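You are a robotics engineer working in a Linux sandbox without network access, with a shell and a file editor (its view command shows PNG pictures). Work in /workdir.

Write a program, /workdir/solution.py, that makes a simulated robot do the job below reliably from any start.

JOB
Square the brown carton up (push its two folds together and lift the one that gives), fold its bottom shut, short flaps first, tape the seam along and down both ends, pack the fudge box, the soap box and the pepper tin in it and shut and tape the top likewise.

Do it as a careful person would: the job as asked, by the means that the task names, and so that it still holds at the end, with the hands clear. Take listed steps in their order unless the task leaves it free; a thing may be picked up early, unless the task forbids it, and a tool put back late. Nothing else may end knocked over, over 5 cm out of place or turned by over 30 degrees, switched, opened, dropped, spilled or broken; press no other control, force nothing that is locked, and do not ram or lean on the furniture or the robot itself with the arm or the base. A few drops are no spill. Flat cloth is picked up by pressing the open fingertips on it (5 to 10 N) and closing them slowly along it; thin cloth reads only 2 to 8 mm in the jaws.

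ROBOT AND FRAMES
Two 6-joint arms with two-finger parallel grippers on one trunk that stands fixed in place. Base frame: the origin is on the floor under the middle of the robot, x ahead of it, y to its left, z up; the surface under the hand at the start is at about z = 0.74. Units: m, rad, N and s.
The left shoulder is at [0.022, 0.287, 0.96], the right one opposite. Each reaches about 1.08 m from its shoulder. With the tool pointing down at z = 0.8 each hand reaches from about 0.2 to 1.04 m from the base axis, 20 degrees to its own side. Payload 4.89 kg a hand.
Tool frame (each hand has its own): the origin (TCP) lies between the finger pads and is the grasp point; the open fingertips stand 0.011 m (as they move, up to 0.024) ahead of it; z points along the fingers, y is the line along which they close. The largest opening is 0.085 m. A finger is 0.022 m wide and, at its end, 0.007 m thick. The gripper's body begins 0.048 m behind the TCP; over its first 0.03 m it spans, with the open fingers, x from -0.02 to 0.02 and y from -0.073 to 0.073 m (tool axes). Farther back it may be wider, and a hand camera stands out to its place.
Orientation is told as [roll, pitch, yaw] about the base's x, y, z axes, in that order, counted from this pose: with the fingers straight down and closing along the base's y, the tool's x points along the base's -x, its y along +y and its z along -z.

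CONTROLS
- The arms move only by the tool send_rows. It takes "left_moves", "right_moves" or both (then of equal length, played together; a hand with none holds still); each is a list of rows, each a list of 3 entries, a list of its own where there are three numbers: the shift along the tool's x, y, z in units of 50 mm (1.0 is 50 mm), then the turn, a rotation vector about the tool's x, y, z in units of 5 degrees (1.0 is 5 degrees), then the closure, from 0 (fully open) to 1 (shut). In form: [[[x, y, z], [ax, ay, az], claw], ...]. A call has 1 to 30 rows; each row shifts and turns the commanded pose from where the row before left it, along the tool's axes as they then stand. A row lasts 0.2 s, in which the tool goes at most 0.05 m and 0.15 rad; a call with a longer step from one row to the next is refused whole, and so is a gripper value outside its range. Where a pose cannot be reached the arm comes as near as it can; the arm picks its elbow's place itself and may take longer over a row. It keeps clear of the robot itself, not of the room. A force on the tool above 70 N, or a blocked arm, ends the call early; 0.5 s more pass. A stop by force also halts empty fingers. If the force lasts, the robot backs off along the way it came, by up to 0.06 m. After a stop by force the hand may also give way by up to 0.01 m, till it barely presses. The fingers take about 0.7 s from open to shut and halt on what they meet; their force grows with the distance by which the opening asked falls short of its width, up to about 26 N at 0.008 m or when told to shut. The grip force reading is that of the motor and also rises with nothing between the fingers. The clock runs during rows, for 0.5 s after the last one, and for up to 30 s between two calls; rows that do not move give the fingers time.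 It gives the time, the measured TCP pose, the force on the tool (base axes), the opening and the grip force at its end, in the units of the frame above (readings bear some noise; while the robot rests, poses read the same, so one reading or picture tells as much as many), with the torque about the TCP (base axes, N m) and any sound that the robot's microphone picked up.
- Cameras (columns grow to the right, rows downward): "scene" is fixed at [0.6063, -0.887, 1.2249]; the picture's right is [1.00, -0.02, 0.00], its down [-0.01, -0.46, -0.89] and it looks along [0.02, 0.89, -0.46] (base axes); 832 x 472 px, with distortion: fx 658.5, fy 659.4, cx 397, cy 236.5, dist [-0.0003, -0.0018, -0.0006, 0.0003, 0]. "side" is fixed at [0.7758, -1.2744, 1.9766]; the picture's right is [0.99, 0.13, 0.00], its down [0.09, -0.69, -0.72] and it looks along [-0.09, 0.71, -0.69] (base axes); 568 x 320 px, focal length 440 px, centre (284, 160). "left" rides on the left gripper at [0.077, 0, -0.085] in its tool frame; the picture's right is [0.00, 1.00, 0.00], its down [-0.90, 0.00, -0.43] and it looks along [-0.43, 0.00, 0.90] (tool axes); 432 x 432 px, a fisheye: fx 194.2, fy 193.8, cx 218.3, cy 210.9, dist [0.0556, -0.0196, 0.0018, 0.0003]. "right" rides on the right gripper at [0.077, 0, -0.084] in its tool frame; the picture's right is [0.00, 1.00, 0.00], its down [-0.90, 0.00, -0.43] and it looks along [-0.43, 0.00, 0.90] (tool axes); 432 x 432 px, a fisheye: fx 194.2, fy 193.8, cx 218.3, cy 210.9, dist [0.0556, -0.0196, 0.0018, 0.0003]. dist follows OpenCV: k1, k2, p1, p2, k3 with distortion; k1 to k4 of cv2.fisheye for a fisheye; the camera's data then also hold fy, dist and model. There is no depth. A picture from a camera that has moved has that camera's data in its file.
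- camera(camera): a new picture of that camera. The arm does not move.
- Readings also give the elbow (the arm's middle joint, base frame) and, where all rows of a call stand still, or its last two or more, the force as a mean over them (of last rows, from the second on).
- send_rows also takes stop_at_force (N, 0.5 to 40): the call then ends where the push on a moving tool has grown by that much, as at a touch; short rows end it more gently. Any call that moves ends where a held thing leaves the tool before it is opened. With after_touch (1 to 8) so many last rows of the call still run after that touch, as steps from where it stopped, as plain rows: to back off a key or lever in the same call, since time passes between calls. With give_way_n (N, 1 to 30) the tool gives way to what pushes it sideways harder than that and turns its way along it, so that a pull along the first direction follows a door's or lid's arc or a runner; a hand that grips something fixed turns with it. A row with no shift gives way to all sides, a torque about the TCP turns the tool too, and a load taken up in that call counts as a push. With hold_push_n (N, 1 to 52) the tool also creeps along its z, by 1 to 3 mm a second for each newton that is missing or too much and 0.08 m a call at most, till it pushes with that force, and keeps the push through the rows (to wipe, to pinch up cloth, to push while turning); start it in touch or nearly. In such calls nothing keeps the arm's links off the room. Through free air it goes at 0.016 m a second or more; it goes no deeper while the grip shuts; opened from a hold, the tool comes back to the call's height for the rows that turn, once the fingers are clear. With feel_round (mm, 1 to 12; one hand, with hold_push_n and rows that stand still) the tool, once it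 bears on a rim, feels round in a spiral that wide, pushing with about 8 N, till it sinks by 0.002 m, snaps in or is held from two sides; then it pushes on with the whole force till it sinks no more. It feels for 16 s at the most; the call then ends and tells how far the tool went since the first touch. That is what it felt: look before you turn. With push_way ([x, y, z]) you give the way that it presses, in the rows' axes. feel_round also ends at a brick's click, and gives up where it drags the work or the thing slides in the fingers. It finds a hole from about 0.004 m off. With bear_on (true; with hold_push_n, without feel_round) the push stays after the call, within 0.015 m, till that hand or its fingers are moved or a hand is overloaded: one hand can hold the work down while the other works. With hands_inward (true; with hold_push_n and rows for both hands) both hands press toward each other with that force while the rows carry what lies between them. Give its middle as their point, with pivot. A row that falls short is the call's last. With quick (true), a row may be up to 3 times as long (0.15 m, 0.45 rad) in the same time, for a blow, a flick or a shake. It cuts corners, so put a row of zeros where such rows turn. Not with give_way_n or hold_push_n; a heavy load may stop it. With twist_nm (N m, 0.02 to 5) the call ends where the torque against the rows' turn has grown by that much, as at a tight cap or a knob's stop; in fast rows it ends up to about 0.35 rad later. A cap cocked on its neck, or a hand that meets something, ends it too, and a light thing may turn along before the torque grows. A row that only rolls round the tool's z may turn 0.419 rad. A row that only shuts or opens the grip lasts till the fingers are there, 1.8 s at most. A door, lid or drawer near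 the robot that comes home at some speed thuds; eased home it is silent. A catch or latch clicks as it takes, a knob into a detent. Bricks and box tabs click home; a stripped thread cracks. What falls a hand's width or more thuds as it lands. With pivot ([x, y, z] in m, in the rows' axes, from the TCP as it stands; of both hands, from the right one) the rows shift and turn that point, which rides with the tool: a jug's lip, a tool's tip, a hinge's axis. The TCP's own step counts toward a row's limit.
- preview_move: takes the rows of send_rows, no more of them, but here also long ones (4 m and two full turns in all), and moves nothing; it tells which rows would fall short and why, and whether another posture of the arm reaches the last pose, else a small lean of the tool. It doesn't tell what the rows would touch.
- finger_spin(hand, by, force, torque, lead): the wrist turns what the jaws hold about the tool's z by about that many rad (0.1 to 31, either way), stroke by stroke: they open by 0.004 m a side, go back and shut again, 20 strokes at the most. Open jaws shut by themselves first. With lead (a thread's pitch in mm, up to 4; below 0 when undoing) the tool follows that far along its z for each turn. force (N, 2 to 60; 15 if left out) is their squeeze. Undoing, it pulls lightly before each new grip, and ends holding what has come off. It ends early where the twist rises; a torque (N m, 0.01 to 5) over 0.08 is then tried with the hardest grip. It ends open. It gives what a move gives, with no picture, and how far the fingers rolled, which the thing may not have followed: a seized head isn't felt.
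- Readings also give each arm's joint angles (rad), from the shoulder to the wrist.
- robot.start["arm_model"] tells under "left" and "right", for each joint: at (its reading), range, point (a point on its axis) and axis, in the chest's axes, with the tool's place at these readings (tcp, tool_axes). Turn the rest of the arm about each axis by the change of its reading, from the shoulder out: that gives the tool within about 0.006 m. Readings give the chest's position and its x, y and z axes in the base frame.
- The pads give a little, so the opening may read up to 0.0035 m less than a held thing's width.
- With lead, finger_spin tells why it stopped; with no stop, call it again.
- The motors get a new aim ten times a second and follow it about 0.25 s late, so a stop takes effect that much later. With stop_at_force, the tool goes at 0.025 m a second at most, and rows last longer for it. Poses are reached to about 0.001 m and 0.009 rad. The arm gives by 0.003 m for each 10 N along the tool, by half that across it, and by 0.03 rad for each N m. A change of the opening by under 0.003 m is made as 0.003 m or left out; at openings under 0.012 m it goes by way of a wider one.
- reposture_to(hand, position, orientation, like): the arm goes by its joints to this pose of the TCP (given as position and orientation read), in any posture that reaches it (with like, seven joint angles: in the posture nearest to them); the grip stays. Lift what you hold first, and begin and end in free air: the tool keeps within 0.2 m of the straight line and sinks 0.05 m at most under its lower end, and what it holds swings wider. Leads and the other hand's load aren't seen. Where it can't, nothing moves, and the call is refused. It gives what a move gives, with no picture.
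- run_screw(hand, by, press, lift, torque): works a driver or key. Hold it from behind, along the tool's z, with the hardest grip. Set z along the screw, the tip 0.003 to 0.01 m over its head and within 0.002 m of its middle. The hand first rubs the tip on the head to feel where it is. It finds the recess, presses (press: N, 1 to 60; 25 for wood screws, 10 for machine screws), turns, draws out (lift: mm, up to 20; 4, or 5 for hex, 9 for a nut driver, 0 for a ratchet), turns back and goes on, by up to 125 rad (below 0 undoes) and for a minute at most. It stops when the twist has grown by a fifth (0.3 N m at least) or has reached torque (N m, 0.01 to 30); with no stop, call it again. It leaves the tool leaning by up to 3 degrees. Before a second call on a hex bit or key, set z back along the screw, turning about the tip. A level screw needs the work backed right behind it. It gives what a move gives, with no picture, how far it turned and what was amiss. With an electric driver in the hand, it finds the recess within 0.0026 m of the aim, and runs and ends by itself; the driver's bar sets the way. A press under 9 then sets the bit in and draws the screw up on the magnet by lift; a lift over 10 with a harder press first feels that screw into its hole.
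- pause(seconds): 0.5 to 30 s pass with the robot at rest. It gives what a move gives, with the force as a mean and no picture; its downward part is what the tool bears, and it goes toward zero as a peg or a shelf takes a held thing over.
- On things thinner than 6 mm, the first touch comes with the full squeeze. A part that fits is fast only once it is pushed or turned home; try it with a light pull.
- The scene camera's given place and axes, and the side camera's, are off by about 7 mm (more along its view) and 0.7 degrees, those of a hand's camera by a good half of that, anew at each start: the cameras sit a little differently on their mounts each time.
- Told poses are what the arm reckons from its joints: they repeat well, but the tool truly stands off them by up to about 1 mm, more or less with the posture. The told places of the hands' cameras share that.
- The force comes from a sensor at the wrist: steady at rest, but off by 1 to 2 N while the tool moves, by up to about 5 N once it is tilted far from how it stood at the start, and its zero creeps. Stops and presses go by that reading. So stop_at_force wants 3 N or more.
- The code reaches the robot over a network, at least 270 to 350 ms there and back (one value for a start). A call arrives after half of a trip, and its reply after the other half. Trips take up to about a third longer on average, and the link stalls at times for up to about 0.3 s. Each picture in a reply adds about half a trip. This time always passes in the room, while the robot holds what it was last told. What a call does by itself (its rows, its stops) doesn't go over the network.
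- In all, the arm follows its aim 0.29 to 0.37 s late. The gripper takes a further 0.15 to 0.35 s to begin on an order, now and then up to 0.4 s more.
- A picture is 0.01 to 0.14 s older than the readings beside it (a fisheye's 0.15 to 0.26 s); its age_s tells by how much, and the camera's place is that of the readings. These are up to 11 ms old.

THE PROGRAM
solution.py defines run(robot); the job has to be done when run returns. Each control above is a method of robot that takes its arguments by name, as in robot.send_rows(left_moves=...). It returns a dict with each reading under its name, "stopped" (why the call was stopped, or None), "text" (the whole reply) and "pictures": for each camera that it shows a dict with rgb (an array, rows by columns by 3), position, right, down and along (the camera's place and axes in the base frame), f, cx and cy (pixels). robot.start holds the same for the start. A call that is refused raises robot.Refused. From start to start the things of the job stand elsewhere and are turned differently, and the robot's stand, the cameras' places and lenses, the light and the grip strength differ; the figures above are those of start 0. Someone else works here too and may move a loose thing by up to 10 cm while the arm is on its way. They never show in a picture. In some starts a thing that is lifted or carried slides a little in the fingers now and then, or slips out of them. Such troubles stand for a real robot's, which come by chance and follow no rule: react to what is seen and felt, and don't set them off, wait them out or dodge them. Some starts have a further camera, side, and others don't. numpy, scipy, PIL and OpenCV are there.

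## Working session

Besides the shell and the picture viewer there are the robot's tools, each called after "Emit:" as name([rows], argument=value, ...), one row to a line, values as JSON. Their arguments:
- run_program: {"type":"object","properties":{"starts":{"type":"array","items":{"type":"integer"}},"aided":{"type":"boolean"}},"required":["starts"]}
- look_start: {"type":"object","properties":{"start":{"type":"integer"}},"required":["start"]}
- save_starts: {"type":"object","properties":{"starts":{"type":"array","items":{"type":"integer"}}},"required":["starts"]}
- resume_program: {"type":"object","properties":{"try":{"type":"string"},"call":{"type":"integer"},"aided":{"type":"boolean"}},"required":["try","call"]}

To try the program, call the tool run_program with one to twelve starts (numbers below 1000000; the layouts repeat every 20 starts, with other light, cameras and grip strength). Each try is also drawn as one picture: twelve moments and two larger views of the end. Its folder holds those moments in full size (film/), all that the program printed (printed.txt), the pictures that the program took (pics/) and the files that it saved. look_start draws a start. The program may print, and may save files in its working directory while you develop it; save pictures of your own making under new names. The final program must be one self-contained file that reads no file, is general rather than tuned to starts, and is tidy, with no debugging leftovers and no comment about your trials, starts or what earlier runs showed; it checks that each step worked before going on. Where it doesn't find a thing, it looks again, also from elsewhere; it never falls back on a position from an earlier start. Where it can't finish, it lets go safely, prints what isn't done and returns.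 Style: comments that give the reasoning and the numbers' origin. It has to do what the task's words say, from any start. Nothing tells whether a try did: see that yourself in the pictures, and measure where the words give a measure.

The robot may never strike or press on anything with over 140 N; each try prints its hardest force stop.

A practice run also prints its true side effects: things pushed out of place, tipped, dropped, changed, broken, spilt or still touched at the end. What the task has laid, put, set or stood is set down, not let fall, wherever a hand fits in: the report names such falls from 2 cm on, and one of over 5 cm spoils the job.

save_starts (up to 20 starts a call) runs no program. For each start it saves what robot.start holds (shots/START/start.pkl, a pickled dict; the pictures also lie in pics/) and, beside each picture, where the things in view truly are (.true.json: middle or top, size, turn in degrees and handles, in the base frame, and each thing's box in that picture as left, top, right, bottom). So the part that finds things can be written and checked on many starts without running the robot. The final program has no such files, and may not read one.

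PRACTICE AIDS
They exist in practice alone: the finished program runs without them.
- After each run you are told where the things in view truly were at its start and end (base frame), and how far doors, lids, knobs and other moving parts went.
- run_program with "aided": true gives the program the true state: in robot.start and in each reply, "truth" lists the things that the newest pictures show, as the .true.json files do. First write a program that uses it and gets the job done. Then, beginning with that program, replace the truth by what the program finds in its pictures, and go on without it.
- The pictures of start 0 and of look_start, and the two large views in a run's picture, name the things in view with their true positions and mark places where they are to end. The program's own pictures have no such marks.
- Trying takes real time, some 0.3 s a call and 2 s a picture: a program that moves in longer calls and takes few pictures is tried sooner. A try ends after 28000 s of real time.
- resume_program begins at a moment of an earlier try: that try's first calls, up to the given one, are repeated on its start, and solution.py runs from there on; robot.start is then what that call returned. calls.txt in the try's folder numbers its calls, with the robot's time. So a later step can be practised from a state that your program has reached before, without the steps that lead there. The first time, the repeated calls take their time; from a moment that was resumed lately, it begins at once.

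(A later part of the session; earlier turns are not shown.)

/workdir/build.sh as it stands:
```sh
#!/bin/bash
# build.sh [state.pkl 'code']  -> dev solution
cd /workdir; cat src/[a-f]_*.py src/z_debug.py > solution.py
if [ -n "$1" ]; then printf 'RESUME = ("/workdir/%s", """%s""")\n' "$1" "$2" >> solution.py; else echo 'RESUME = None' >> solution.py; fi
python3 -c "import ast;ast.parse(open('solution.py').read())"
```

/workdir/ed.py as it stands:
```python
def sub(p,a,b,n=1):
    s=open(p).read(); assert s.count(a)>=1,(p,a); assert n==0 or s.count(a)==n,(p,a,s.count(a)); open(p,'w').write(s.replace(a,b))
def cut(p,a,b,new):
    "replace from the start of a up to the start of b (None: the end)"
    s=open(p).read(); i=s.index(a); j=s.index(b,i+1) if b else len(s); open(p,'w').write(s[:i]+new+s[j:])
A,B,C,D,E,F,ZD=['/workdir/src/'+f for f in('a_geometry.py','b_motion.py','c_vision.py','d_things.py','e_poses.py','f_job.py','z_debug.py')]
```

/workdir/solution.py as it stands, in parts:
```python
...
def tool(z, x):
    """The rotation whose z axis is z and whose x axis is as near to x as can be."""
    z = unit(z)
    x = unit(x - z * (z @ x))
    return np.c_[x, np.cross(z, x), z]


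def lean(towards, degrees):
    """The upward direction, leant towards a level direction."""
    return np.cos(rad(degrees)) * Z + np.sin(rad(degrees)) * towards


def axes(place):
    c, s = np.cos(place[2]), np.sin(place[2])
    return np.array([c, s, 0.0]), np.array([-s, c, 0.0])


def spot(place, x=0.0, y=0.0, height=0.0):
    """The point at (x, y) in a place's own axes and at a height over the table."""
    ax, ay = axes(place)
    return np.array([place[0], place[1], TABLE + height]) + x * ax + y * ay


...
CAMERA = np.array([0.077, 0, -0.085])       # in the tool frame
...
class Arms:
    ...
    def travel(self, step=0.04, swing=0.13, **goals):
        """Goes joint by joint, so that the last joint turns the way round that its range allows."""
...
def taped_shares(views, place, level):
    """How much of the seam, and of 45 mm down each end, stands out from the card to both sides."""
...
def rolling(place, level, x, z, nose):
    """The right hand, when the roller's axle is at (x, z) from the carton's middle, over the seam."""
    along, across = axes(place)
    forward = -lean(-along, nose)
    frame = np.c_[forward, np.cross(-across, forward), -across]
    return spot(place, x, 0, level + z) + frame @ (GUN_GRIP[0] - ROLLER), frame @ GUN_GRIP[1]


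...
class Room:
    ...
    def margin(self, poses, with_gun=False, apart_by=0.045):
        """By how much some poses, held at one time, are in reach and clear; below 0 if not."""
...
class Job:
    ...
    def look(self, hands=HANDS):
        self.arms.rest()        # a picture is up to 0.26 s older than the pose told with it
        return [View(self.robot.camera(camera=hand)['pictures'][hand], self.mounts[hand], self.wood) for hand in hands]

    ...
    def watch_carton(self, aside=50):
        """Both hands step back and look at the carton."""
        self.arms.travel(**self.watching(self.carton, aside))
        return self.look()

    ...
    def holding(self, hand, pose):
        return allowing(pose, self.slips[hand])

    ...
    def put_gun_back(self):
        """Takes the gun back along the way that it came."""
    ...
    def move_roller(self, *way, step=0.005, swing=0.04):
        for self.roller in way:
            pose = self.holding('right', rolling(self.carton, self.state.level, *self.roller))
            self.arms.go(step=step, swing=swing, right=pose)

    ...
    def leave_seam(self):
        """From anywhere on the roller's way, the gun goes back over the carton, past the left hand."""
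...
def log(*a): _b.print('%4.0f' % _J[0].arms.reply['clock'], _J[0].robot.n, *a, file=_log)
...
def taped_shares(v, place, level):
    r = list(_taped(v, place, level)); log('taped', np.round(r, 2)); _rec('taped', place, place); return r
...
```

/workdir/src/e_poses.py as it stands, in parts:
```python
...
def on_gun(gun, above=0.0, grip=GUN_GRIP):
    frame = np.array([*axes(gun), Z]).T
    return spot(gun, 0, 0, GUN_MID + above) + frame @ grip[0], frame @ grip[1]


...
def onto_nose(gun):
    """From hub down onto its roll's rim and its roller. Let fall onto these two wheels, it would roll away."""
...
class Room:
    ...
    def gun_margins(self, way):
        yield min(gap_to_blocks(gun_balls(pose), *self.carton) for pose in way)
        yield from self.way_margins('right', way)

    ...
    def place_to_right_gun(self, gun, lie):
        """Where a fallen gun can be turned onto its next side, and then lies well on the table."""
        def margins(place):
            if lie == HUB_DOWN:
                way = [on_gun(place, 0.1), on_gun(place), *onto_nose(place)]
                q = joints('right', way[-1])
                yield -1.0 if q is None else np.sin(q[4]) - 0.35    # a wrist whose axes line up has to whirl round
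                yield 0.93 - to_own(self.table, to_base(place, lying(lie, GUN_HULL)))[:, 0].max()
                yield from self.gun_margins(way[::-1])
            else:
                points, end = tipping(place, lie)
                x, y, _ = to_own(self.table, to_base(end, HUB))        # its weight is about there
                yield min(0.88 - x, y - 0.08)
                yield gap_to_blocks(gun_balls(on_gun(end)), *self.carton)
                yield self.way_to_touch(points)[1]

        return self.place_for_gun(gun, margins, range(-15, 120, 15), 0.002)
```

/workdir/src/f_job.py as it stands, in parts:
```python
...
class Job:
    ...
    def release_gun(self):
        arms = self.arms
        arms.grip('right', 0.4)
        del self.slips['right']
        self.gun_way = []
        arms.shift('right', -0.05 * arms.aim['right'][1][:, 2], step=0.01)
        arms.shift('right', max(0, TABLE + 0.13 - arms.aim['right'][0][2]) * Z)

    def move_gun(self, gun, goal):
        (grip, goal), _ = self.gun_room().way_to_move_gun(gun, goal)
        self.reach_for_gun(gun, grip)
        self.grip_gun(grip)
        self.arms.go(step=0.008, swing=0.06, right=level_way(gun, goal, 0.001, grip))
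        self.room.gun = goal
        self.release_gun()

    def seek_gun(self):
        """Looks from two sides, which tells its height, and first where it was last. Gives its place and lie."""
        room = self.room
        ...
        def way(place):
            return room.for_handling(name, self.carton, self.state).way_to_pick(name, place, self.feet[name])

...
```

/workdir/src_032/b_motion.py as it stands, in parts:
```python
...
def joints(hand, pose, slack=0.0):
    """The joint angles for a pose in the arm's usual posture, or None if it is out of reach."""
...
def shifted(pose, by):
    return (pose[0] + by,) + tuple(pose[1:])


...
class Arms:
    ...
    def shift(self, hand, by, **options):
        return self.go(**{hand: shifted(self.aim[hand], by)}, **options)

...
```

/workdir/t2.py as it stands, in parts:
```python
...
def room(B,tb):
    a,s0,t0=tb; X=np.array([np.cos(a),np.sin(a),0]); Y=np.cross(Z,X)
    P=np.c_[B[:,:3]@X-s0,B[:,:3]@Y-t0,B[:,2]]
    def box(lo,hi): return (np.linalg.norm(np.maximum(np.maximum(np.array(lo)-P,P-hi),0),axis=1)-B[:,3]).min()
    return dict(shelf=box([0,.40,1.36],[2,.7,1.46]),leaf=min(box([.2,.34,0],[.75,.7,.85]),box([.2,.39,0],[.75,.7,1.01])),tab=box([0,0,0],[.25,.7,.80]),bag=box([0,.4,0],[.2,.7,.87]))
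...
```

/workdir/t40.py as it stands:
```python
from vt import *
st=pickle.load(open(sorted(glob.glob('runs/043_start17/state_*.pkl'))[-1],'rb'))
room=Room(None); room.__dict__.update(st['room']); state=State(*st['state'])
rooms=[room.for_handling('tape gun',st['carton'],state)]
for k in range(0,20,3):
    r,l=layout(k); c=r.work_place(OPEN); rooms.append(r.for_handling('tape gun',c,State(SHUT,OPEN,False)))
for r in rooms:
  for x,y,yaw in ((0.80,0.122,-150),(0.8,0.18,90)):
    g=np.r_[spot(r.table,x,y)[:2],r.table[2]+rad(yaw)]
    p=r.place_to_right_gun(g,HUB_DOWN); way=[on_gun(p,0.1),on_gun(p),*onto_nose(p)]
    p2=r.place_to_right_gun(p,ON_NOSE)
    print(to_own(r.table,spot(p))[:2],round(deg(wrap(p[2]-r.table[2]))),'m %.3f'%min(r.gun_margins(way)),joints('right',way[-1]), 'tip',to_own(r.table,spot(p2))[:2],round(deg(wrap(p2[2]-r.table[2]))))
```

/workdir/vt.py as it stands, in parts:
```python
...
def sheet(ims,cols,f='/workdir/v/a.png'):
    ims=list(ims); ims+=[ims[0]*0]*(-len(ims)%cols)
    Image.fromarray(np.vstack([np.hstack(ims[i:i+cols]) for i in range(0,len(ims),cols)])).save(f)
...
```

Emit:
resume_program(try="029_start17", call=414, aided=true)

```text
start 17: the program ran to its end; ended at 954 s after 48 calls; force stops 0; side effects: none; picture: runs/045_start17/film.png
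truly, at the start (base frame, m): brown carton middle [0.647, -0.104, 0.742], turned -39.0 degrees; fudge box middle [0.404, 0.011, 0.767], turned -41.0 degrees; brown carton inside top [0.619, -0.139, 0.828], turned -39.0 degrees; soap box middle [0.476, 0.095, 0.766], turned -41.0 degrees; pepper tin middle [0.548, 0.178, 0.768], turned -41.0 degrees; open gear bag middle [0.654, 0.35, 0.794]; brown carton back bottom flap middle [0.72, -0.284, 0.752], turned to 0.0 degrees (shut 90.0, open 0.0); brown carton front bottom flap middle [0.588, -0.177, 0.742], turned to 0.0 degrees (shut 90.0, open 0.0); brown carton right bottom flap middle [0.75, -0.303, 0.745], turned to -0.0 degrees (shut 90.0, open 0.0); brown carton left bottom flap middle [0.563, -0.152, 0.749], turned to 0.0 degrees (shut 90.0, open 0.0); brown carton back wall middle [0.779, -0.211, 0.752], turned to 178.0 degrees (shut 90.0, open 0.0); carton leaflet middle [0.901, 0.126, 0.873], turned -40.0 degrees; brown carton right wall middle [0.807, -0.233, 0.745], turned to 2.0 degrees (shut 90.0, open 0.0); brown carton left wall middle [0.62, -0.082, 0.749], turned to 2.0 degrees (shut 90.0, open 0.0); narrow board middle [0.476, 0.095, 0.744], turned -41.0 degrees; brown carton left top flap middle [0.677, -0.012, 0.749], turned to 0.0 degrees (shut 90.0, open 0.0)
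truly, at the end (base frame, m): brown carton middle [0.561, -0.198, 0.876], turned -26.0 degrees; fudge box middle [0.404, 0.011, 0.767], turned -41.0 degrees; brown carton inside top [0.599, -0.12, 0.921], turned -26.0 degrees; soap box middle [0.476, 0.095, 0.766], turned -41.0 degrees; pepper tin middle [0.548, 0.178, 0.768], turned -41.0 degrees; brown carton back bottom flap middle [0.623, -0.083, 0.927], turned to 90.3 degrees (shut 90.0, open 0.0); brown carton back wall middle [0.642, -0.044, 0.876], turned to 91.6 degrees (shut 90.0, open 0.0); brown carton right bottom flap middle [0.672, -0.155, 0.921], turned to 93.5 degrees (shut 90.0, open 0.0); brown carton left bottom flap middle [0.53, -0.087, 0.923], turned to 90.1 degrees (shut 90.0, open 0.0); brown carton front bottom flap middle [0.58, -0.159, 0.927], turned to 90.2 degrees (shut 90.0, open 0.0); brown carton right wall middle [0.711, -0.175, 0.876], turned to 88.4 degrees (shut 90.0, open 0.0); red tape gun middle [0.835, -0.375, 0.827], turned 55.0 degrees; brown carton left wall middle [0.492, -0.067, 0.876], turned to 88.4 degrees (shut 90.0, open 0.0); brown carton back top flap middle [0.641, -0.045, 0.783], turned to 1.3 degrees (shut 90.0, open 0.0); brown carton right top flap middle [0.71, -0.175, 0.787], turned to 0.8 degrees (shut 90.0, open 0.0); brown carton left top flap middle [0.492, -0.067, 0.787], turned to 0.0 degrees (shut 90.0, open 0.0)
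truly, parts that move: brown carton back bottom flap turns from 90 (shut) to 0 (open) degrees: 0 at the start, 0 to 90.3 on the way, 90.3 at the end; brown carton front bottom flap turns from 90 (shut) to 0 (open) degrees: 0 at the start, 0 to 90.2 on the way, 90.2 at the end; brown carton right bottom flap turns from 90 (shut) to 0 (open) degrees: -0 at the start, -0 to 93.5 on the way, 93.5 at the end; brown carton left bottom flap turns from 90 (shut) to 0 (open) degrees: 0 at the start, 0 to 90.1 on the way, 90.1 at the end; brown carton back wall turns from 90 (shut) to 0 (open) degrees: 178 at the start, 91.6 to 178 on the way, 91.6 at the end; brown carton right wall turns from 90 (shut) to 0 (open) degrees: 2 at the start, 2 to 88.4 on the way, 88.4 at the end; brown carton left wall turns from 90 (shut) to 0 (open) degrees: 2 at the start, 2 to 88.4 on the way, 88.4 at the end; brown carton left top flap turns from 90 (shut) to 0 (open) degrees: 0 at the start, 0 to 0 on the way, 0 at the end
return gun, try 1: a move ended early (out of reach)
FAILED Trouble('a move ended early (out of reach)')
```

```bash
cd /workdir && cut -c1-200 runs/045_start17/log.txt
```

```text
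 832 414 >> recover_gun
 842 420 fallen gun ((180, 0), np.True_) [0.892 0.106] -144 err [-2 31 2.8] z 0.767
 842 420 >> drag_gun
 852 423   ! drag_gun<recover_gun<spy_gun<return_gun ['touch']
 878 434 fallen gun ((180, 0), np.True_) [0.802 0.122] -149 err [-2 36 -2.2] z 0.767
 878 434 >> move_gun
 917 449 fallen gun ((180, 0), np.True_) [0.713 0.141] 103 err [1 39 -1.8] z 0.767
 917 449 >> right_gun
 937 455   ! right_gun<recover_gun<spy_gun<return_gun ['touch']
 940 457   ! release_gun<right_gun<recover_gun<spy_gu ['right hand out of reach, approached as far as the arm can: row 5 (row 5: joint 3 at its end (1 is at the shoulder); short by 0.011']
 942 457 PRINT return gun, try 1: a move ended early (out of reach)
 942 458   ! free_hands ['right hand out of reach, approached as far as the arm can: row 1 (row 1: joint 3 at its end (1 is at the shoulder); short by 0.005']
 943 459   ! free_hands ['right hand out of reach, approached as far as the arm can: row 1 (row 1: joint 3 at its end (1 is at the shoulder); short by 0.005']
 944 460   ! free_hands ['right hand out of reach, approached as far as the arm can: row 2 (row 2: joint 3 at its end (1 is at the shoulder); short by 0.02 ']
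 946 461   ! free_hands ['right hand out of reach, approached as far as the arm can: row 2 (row 2: joint 3 at its end (1 is at the shoulder); short by 0.02 ']
 954 462 FAILED Trouble('a move ended early (out of reach)') 
```

```bash
cd /workdir && python3 - <<'E'
from ed import *
sub(E,'''                way = [on_gun(place, 0.1), on_gun(place), *onto_nose(place)]
                q = joints('right', way[-1])
''','''                way = [on_gun(place, 0.1), on_gun(place), *onto_nose(place)]
                away = shifted(way[-1], -0.05 * way[-1][1][:, 2])
                q = joints('right', away)
''')
sub(E,'''                yield from self.gun_margins(way[::-1])
''','''                yield from self.gun_margins([shifted(away, 0.1 * Z), away, *way[::-1]])
''')
sub(E,'range(-15, 120, 15), 0.002)','range(-180, 180, 15), 0.002)')
sub(F,'''            self.release_gun()
        else:
            above,''','''            self.release_gun()
            arms.shift('right', 0.1 * Z)        # past the raised handle
        else:
            above,''')
E
time python3 t40.py
```

```text
[0.74 0.14] 90 m 0.022 [-0.411  1.038  0.809  1.086  0.762  2.837] tip [0.74 0.14] 90
[0.74 0.14] 90 m 0.022 [-0.411  1.038  0.809  1.086  0.762  2.837] tip [0.74 0.14] 90
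[0.7  0.18] -75 m 0.004 [0.278 0.914 1.332 2.508 2.598 0.312] tip [0.7  0.18] -75
[0.76 0.18] 90 m 0.025 [-0.443  1.041  0.799  1.055  0.784  2.803] tip [0.76 0.18] 90
[0.72 0.14] 90 m 0.017 [-0.363  1.028  0.836  1.141  0.73   2.888] tip [0.72 0.14] 90
[0.72 0.14] 90 m 0.017 [-0.363  1.028  0.836  1.141  0.73   2.888] tip [0.72 0.14] 90
[0.8   0.122] -150 m 0.013 [-0.446  0.655  1.487  1.122  1.873  2.005] tip [0.8   0.122] -150
[0.82 0.22] 90 m 0.010 [-1.12   0.201  2.292  1.798  0.709  2.925] tip [0.8  0.22] 90
[0.7  0.14] 105 m 0.038 [-0.327  0.991  0.88   1.001  0.889  2.674] tip [0.7  0.14] 105
[0.78 0.18] 90 m 0.016 [-0.365  1.039  0.814  1.133  0.728  2.891] tip [0.78 0.18] 90
[0.76 0.14] 90 m 0.014 [-0.344  1.041  0.814  1.153  0.714  2.915] tip [0.76 0.14] 90
[0.76 0.14] 90 m 0.014 [-0.344  1.041  0.814  1.153  0.714  2.915] tip [0.76 0.14] 90
[0.7  0.14] 90 m 0.022 [-0.427  1.044  0.797  1.078  0.764  2.833] tip [0.7  0.14] 90
[0.7  0.14] 90 m 0.022 [-0.427  1.044  0.797  1.078  0.764  2.833] tip [0.7  0.14] 90
[0.72 0.14] 105 m 0.033 [-0.266  1.031  0.809  1.005  0.841  2.729] tip [0.72 0.14] 105
[0.8  0.18] 90 m 0.009 [-0.305  1.073  0.759  1.167  0.689  2.964] tip [0.8  0.18] 90
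real	0m6.762s
user	0m6.840s
sys	0m0.060s
```

```bash
cd /workdir && ./build.sh runs/029_start17/state_414.pkl 'self.gun_astray = True; self.slips = {}; self.roller = None; self.attempt(self.return_gun, hands=["right"], tries=1)'
```

```text
(no output)
```

Emit:
resume_program(try="029_start17", call=414, aided=true)

```text
start 17: the program ran to its end; ended at 1120 s after 109 calls; force stops 0; side effects: none; picture: runs/046_start17/film.png
truly, at the start (base frame, m): brown carton middle [0.647, -0.104, 0.742], turned -39.0 degrees; fudge box middle [0.404, 0.011, 0.767], turned -41.0 degrees; brown carton inside top [0.619, -0.139, 0.828], turned -39.0 degrees; soap box middle [0.476, 0.095, 0.766], turned -41.0 degrees; pepper tin middle [0.548, 0.178, 0.768], turned -41.0 degrees; open gear bag middle [0.654, 0.35, 0.794]; brown carton back bottom flap middle [0.72, -0.284, 0.752], turned to 0.0 degrees (shut 90.0, open 0.0); brown carton front bottom flap middle [0.588, -0.177, 0.742], turned to 0.0 degrees (shut 90.0, open 0.0); brown carton right bottom flap middle [0.75, -0.303, 0.745], turned to -0.0 degrees (shut 90.0, open 0.0); brown carton left bottom flap middle [0.563, -0.152, 0.749], turned to 0.0 degrees (shut 90.0, open 0.0); brown carton back wall middle [0.779, -0.211, 0.752], turned to 178.0 degrees (shut 90.0, open 0.0); carton leaflet middle [0.901, 0.126, 0.873], turned -40.0 degrees; brown carton right wall middle [0.807, -0.233, 0.745], turned to 2.0 degrees (shut 90.0, open 0.0); brown carton left wall middle [0.62, -0.082, 0.749], turned to 2.0 degrees (shut 90.0, open 0.0); narrow board middle [0.476, 0.095, 0.744], turned -41.0 degrees; brown carton left top flap middle [0.677, -0.012, 0.749], turned to 0.0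 degrees (shut 90.0, open 0.0)
truly, at the end (base frame, m): brown carton middle [0.561, -0.198, 0.876], turned -26.0 degrees; fudge box middle [0.404, 0.011, 0.767], turned -41.0 degrees; brown carton inside top [0.599, -0.12, 0.921], turned -26.0 degrees; soap box middle [0.476, 0.095, 0.766], turned -41.0 degrees; pepper tin middle [0.548, 0.178, 0.768], turned -41.0 degrees; red tape gun middle [0.942, -0.358, 0.769], turned 60.0 degrees; brown carton back bottom flap middle [0.623, -0.083, 0.927], turned to 90.3 degrees (shut 90.0, open 0.0); brown carton back wall middle [0.642, -0.044, 0.876], turned to 91.6 degrees (shut 90.0, open 0.0); brown carton right bottom flap middle [0.672, -0.155, 0.921], turned to 93.5 degrees (shut 90.0, open 0.0); brown carton left bottom flap middle [0.53, -0.087, 0.923], turned to 90.1 degrees (shut 90.0, open 0.0); brown carton front bottom flap middle [0.58, -0.159, 0.927], turned to 90.2 degrees (shut 90.0, open 0.0); lifeboat middle [1.063, -0.538, 0.746], turned -34.0 degrees; brown carton right wall middle [0.711, -0.175, 0.876], turned to 88.4 degrees (shut 90.0, open 0.0); cabin block middle [1.138, -0.467, 0.747], turned -45.0 degrees; brown carton left wall middle [0.492, -0.067, 0.876], turned to 88.4 degrees (shut 90.0, open 0.0); brown carton back top flap middle [0.641, -0.045, 0.783], turned to 1.3 degrees (shut 90.0, open 0.0)
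truly, parts that move: brown carton back bottom flap turns from 90 (shut) to 0 (open) degrees: 0 at the start, 0 to 90.3 on the way, 90.3 at the end; brown carton front bottom flap turns from 90 (shut) to 0 (open) degrees: 0 at the start, 0 to 90.2 on the way, 90.2 at the end; brown carton right bottom flap turns from 90 (shut) to 0 (open) degrees: -0 at the start, -0 to 93.5 on the way, 93.5 at the end; brown carton left bottom flap turns from 90 (shut) to 0 (open) degrees: 0 at the start, 0 to 90.1 on the way, 90.1 at the end; brown carton back wall turns from 90 (shut) to 0 (open) degrees: 178 at the start, 91.6 to 178 on the way, 91.6 at the end; brown carton right wall turns from 90 (shut) to 0 (open) degrees: 2 at the start, 2 to 88.4 on the way, 88.4 at the end; brown carton left wall turns from 90 (shut) to 0 (open) degrees: 2 at the start, 2 to 88.4 on the way, 88.4 at the end; brown carton left top flap turns from 90 (shut) to 0 (open) degrees: 0 at the start, 0 to 0 on the way, 0 at the end
DONE
```

```bash
cd /workdir && cut -c1-200 runs/046_start17/log.txt
```

```text
 832 414 >> recover_gun
 842 420 fallen gun ((180, 0), np.True_) [0.892 0.105] -144 err [-1 31 2.7] z 0.767
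 842 420 >> drag_gun
 852 423   ! drag_gun<recover_gun<spy_gun<return_gun ['touch']
 879 435 fallen gun ((180, 0), np.True_) [0.803 0.122] -149 err [-0 37 -2.2] z 0.767
 879 435 >> move_gun
 920 450 fallen gun ((180, 0), np.True_) [0.736 0.139] 91 err [-1 36 -0.3] z 0.767
 920 450 >> right_gun
 940 456   ! right_gun<recover_gun<spy_gun<return_gun ['touch']
 965 467 fallen gun ((-90, -45), np.True_) [0.731 0.146] 93 err [36 24 6.6] z 0.827
 965 467 >> right_gun
 999 478 fallen gun ((-90, -45), np.True_) [0.801 0.15 ] 83 err [37 22 5.1] z 0.827
 999 478 >> drag_gun
1009 481   ! drag_gun<recover_gun<spy_gun<return_gun ['touch']
1033 492 fallen gun ((-90, -45), np.True_) [0.729 0.142] 82 err [35 20 3.5] z 0.827
1033 492 >> right_gun
1067 503 fallen gun ((0, 0), np.True_) [0.883 0.111] 137 err [0 3 -0.0] z 0.769
1076 506 spy_gun<return_gun gun 0.68/36 True  moved [-3 -4 0.5] err [-3 -1 0.4]
1076 506 >> move_gun
1099 514 >> recover_gun
1112 520 fallen gun ((0, 0), np.True_) [0.799 0.198] 105 err [-3 2 -0.3] z 0.769
1120 523 spy_gun<return_gun gun 0.66/58 True  moved [3 -3 0.4] err [-0 -1 0.0]
1120 523 DONE
```

```bash
cd /workdir && cp runs/032_start119/state_491.pkl v/state_484.pkl && cat > exp_cut.py <<'E'
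self.roller=(-0.129,-0.008,58); self.arms.aim['right']=self.holding('right',rolling(self.carton,self.state.level,*self.roller))
self.arms.heard=''
for p in WAY:
    self.move_roller(np.array(p)*[1e-3,1e-3,1])
    if 'snap' in self.arms.heard: break
self.leave_seam()
self.put_gun_back()
v=self.watch_carton(aside=90)
list(taped_shares(v,self.carton,self.state.level))
x=axes(self.carton)[0]
t=spot(self.carton,-0.124,0,0.06)
for tilt,d in ((50,0.22),(45,0.26),(42,0.3)):
    up=lean(-x,tilt); r=tool(-up,-x); pose=(t+d*up-r@CAMERA,r,0.0)
    log('margin',self.room.margin({'left':pose}))
    if self.room.margin({'left':pose})>-0.005:
        self.arms.travel(left=pose); self.look(['left']); break
E
mk(){ ./build.sh v/state_484.pkl "WAY=$1
$(cat exp_cut.py)"; }; mk '[(-128,-8,50),(-126,-8,47),(-125,-9,44),(-126,-9,41),(-129,-9,38),(-136,-9,38),(-141,-9,34),(-146,-9,30),(-146,-14,30),(-146,-19,30),(-151,-19,30),(-156,-19,30),(-161,-19,30),(-161,-9,30),(-161,0,30),(-161,10,30),(-161,20,30),(-161,30,30),(-161,40,30)]'; tail -22 solution.py | head -5
```

```text
        else:
            for _, stage in job.stages(): stage()
        log('DONE'); _b.print('DONE')
    except Exception as e:
        log('FAILED', repr(e), '' if isinstance(e, Trouble) else _tb.format_exc()[-900:]); _b.print('FAILED', repr(e))
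```

Emit:
resume_program(try="032_start119", call=484, aided=true)

```text
start 119: the program ran to its end; ended at 1110 s after 42 calls; force stops 0; side effects: none; picture: runs/047_start119/film.png
truly, at the start (base frame, m): brown carton middle [0.611, -0.194, 0.742], turned -30.0 degrees; fudge box middle [0.392, 0.031, 0.767], turned -63.0 degrees; brown carton inside top [0.589, -0.233, 0.828], turned -30.0 degrees; soap box middle [0.49, 0.081, 0.766], turned -63.0 degrees; pepper tin middle [0.588, 0.132, 0.768], turned -63.0 degrees; brown carton front bottom flap middle [0.564, -0.275, 0.742], turned to 0.0 degrees (shut 90.0, open 0.0); brown carton left bottom flap middle [0.536, -0.254, 0.749], turned to 0.0 degrees (shut 90.0, open 0.0); brown carton back bottom flap middle [0.71, -0.361, 0.752], turned to 0.0 degrees (shut 90.0, open 0.0); open gear bag middle [0.654, 0.28, 0.794]; brown carton right bottom flap middle [0.743, -0.376, 0.745], turned to -0.0 degrees (shut 90.0, open 0.0); brown carton left wall middle [0.581, -0.177, 0.749], turned to 2.0 degrees (shut 90.0, open 0.0); brown carton back wall middle [0.758, -0.281, 0.752], turned to 178.0 degrees (shut 90.0, open 0.0); narrow board middle [0.49, 0.081, 0.744], turned -63.0 degrees; brown carton right wall middle [0.788, -0.298, 0.745], turned to 2.0 degrees (shut 90.0, open 0.0); brown carton left top flap middle [0.627, -0.099, 0.749], turned to 0.0 degrees (shut 90.0, open 0.0); brown carton front top flap middle [0.659, -0.114, 0.742], turned to 0.0 degrees (shut 90.0, open 0.0)
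truly, at the end (base frame, m): brown carton middle [0.676, -0.124, 0.792], turned -25.0 degrees; fudge box middle [0.64, -0.205, 0.761], turned -115.0 degrees; brown carton inside top [0.639, -0.202, 0.748], turned -25.0 degrees; soap box middle [0.624, -0.235, 0.796], turned -115.0 degrees; pepper tin middle [0.657, -0.17, 0.799], turned 38.0 degrees; brown carton left top flap middle [0.569, -0.169, 0.839], turned to 90.7 degrees (shut 90.0, open 0.0); brown carton left wall middle [0.53, -0.151, 0.792], turned to 89.2 degrees (shut 90.0, open 0.0); brown carton front top flap middle [0.657, -0.163, 0.843], turned to 90.3 degrees (shut 90.0, open 0.0); brown carton back top flap middle [0.622, -0.243, 0.843], turned to 90.0 degrees (shut 90.0, open 0.0); brown carton left bottom flap middle [0.569, -0.169, 0.745], turned to 89.7 degrees (shut 90.0, open 0.0); brown carton back wall middle [0.604, -0.282, 0.792], turned to 90.8 degrees (shut 90.0, open 0.0); brown carton right top flap middle [0.711, -0.237, 0.839], turned to 90.7 degrees (shut 90.0, open 0.0); brown carton front bottom flap middle [0.657, -0.163, 0.742], turned to 90.0 degrees (shut 90.0, open 0.0); brown carton back bottom flap middle [0.622, -0.243, 0.742], turned to 90.0 degrees (shut 90.0, open 0.0); narrow board middle [0.49, 0.081, 0.744], turned -63.0 degrees; brown carton right wall middle [0.75, -0.255, 0.792], turned to 89.2 degrees (shut 90.0, open 0.0)
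truly, parts that move: brown carton front bottom flap turns from 90 (shut) to 0 (open) degrees: 0 at the start, 0 to 90.3 on the way, 90 at the end; brown carton left bottom flap turns from 90 (shut) to 0 (open) degrees: 0 at the start, 0 to 147.4 on the way, 89.7 at the end; brown carton back bottom flap turns from 90 (shut) to 0 (open) degrees: 0 at the start, 0 to 90.3 on the way, 90 at the end; brown carton right bottom flap turns from 90 (shut) to 0 (open) degrees: -0 at the start, -0 to 154.7 on the way, 89.7 at the end; brown carton left wall turns from 90 (shut) to 0 (open) degrees: 2 at the start, 2 to 135 on the way, 89.2 at the end; brown carton back wall turns from 90 (shut) to 0 (open) degrees: 178 at the start, 45 to 178 on the way, 90.8 at the end; brown carton right wall turns from 90 (shut) to 0 (open) degrees: 2 at the start, 2 to 135 on the way, 89.2 at the end; brown carton left top flap turns from 90 (shut) to 0 (open) degrees: 0 at the start, 0 to 150.1 on the way, 90.7 at the end
DONE
```

```bash
cd /workdir && cut -c1-200 runs/047_start119/log.txt; ls runs/047_start119/pics/*.png
```

```text
1032 485    roll -128 -8 n50 at [-133.   -0.  -12.] F [-5.2  2.8  0.6] FL [-1.  0. 16.] 0
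1034 486    roll -126 -8 n47 at [-132.    0.  -12.] F [-6.4  1.5  1.1] FL [-1.  1. 16.] 0
1035 487    roll -125 -9 n44 at [-131.   -1.  -12.] F [-9.   1.4  3.3] FL [-1.  0. 16.] 0
1036 488    roll -126 -9 n41 at [-133.   -1.  -11.] F [-10.2   2.4   4.2] FL [ 0. -0. 15.] 0
1038 489    roll -129 -9 n38 at [-135.   -1.  -10.] F [-9.5  1.1  4.8] FL [ 0. -1. 15.] 0
1039 490    roll -136 -9 n38 at [-135.   -0.   -9.] F [-0.8  1.8  1.5] FL [-0. -0. 15.] 0
1041 491    roll -141 -9 n34 at [-141.    0.   -9.] F [-1.4  1.   1.8] FL [-0. -0. 16.] 0
1042 492    roll -146 -9 n30 at [-145.   -1.   -9.] F [-0.2  1.4  1.6] FL [-0. -0. 16.] 0
1044 493    roll -146 -14 n30 at [-148.   -1.  -15.] F [-4.7  1.1  4.5] FL [-0. -0. 15.] 0
1045 494    roll -146 -19 n30 at [-151.   -0.  -18.] F [-9.   1.8  8.7] FL [-0. -1. 15.] 0
1046 495    roll -151 -19 n30 at [-151.   -1.  -20.] F [-2.2  1.7  2.8] FL [-0. -0. 15.] 0
1048 496    roll -156 -19 n30 at [-155.   -0.  -20.] F [-0.2  1.   2. ] FL [-0. -0. 15.] 0
1049 497    roll -161 -19 n30 at [-161.   -0.  -20.] F [-0.4  1.3  2. ] FL [-0. -0. 15.] 0
1051 498    roll -161 -9 n30 at [-160.   -0.  -10.] F [-0.9  1.9  1.6] FL [-0. -0. 15.] 0
1052 499    roll -161 0 n30 at [-161.    0.   -1.] F [-0.4  1.9  1.7] FL [-0. -0. 15.] 0
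1054 500    roll -161 10 n30 at [-160.   -1.    9.] F [-0.2  1.3  1.7] FL [-0. -0. 16.] 0
1056 501    roll -161 20 n30 at [-159.   -0.   18.] F [-1.1  1.7  1.6] FL [-0. -0. 16.] 0
1057 502    roll -161 30 n30 at [-160.   -0.   29.] F [-0.3  1.2  1.3] FL [-0. -0. 15.] 0
1059 503    roll -161 40 n30 at [-160.   -0.   38.] F [-0.8  1.4  1.6] FL [-0. -0. 16.] 0
1060 504    roll -160 40 n30 at [-158.    0.   39.] F [-0.8  2.1  1.5] FL [-0. -0. 16.] 0
1064 507   ! move_roller<leave_seam ['heard: snap']
1073 509    roll 190 110 n-10 at [191.   1. 108.] F [-2.1  0.7  2.5] FL [-0. -0. -1.] 0
1075 510 >> put_gun_back
1076 512 check_gun<put_gun_back slip 0.54/44 [ 1.2 -0.7  2.5] true dz dx [ 1.  1. -0.]
1089 516   ! put_gun_back ['touch']
1105 523 taped [1. 1. 1.]
1105 523 margin 0.04255927397949703
1110 526 DONE
runs/047_start119/pics/566_right.png
runs/047_start119/pics/577_left.png
runs/047_start119/pics/578_right.png
runs/047_start119/pics/581_left.png
```

```bash
cd /workdir && python3 - <<'E'
from vt import *
ims=[np.array(Image.open('runs/047_start119/pics/'+f).convert('RGB')) for f in ('577_left.png','581_left.png')]
sheet([cv2.resize((255*(i/255.)**0.7).astype('uint8'),None,fx=1.8,fy=1.8,interpolation=cv2.INTER_CUBIC) for i in ims],2)
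E
```

```text
(no output)
```

View /workdir/v/a.png

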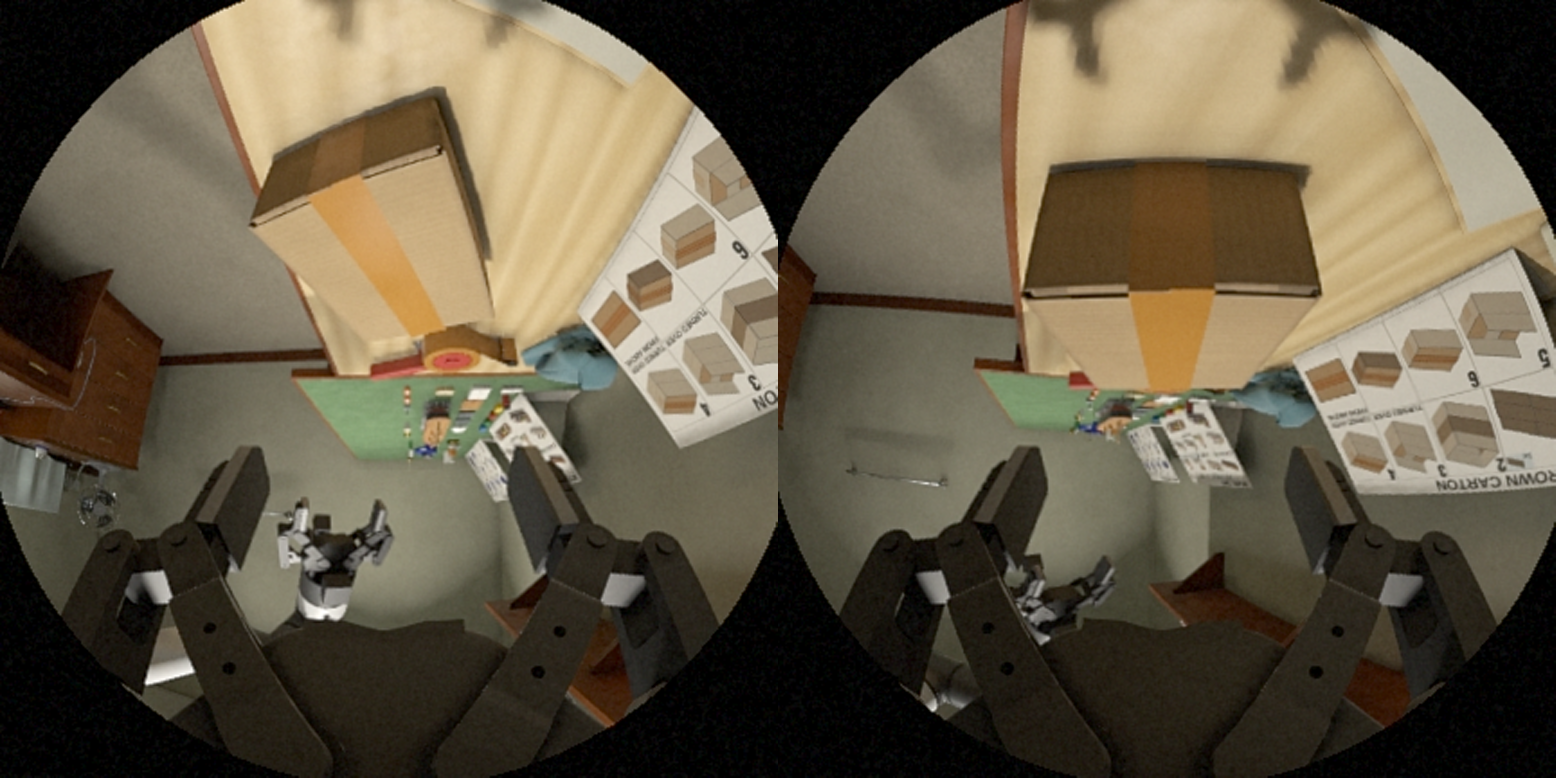

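```bash
cd /workdir && python3 - <<'E'
from vt import *
i=np.array(Image.open('runs/047_start119/pics/581_left.png').convert('RGB'))[75:185,130:310]
j=np.array(Image.open('runs/047_start119/pics/577_left.png').convert('RGB'))[35:145,110:290]
sheet([cv2.resize((255*np.clip(k/130.,0,1)**0.8).astype('uint8'),None,fx=4.3,fy=4.3,interpolation=cv2.INTER_CUBIC) for k in (i,j)],2)
E
grep -n "snap" runs/032_start100/log.txt runs/032_start5/log.txt | cut -c1-140
```

```text
runs/032_start100/log.txt:73: 410 192   ! move_roller<roll<lay_tape<tape ['heard: snap']
runs/032_start100/log.txt:150: 937 430   ! move_roller<roll<lay_tape<tape ['heard: snap, rip']
runs/032_start100/log.txt:187:1034 483   ! move_roller<roll<lay_tape<tape ['heard: snap, rip']
runs/032_start100/log.txt:191:1039 486   ! move_roller<roll<lay_tape<tape ['heard: snap']
runs/032_start5/log.txt:77: 413 196   ! move_roller<roll<lay_tape<tape ['heard: snap']
runs/032_start5/log.txt:147: 892 415   ! move_roller<roll<lay_tape<tape ['heard: snap, rip']
runs/032_start5/log.txt:184: 986 468   ! move_roller<roll<lay_tape<tape ['heard: snap, rip']
runs/032_start5/log.txt:188: 992 471   ! move_roller<roll<lay_tape<tape ['heard: snap']
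```

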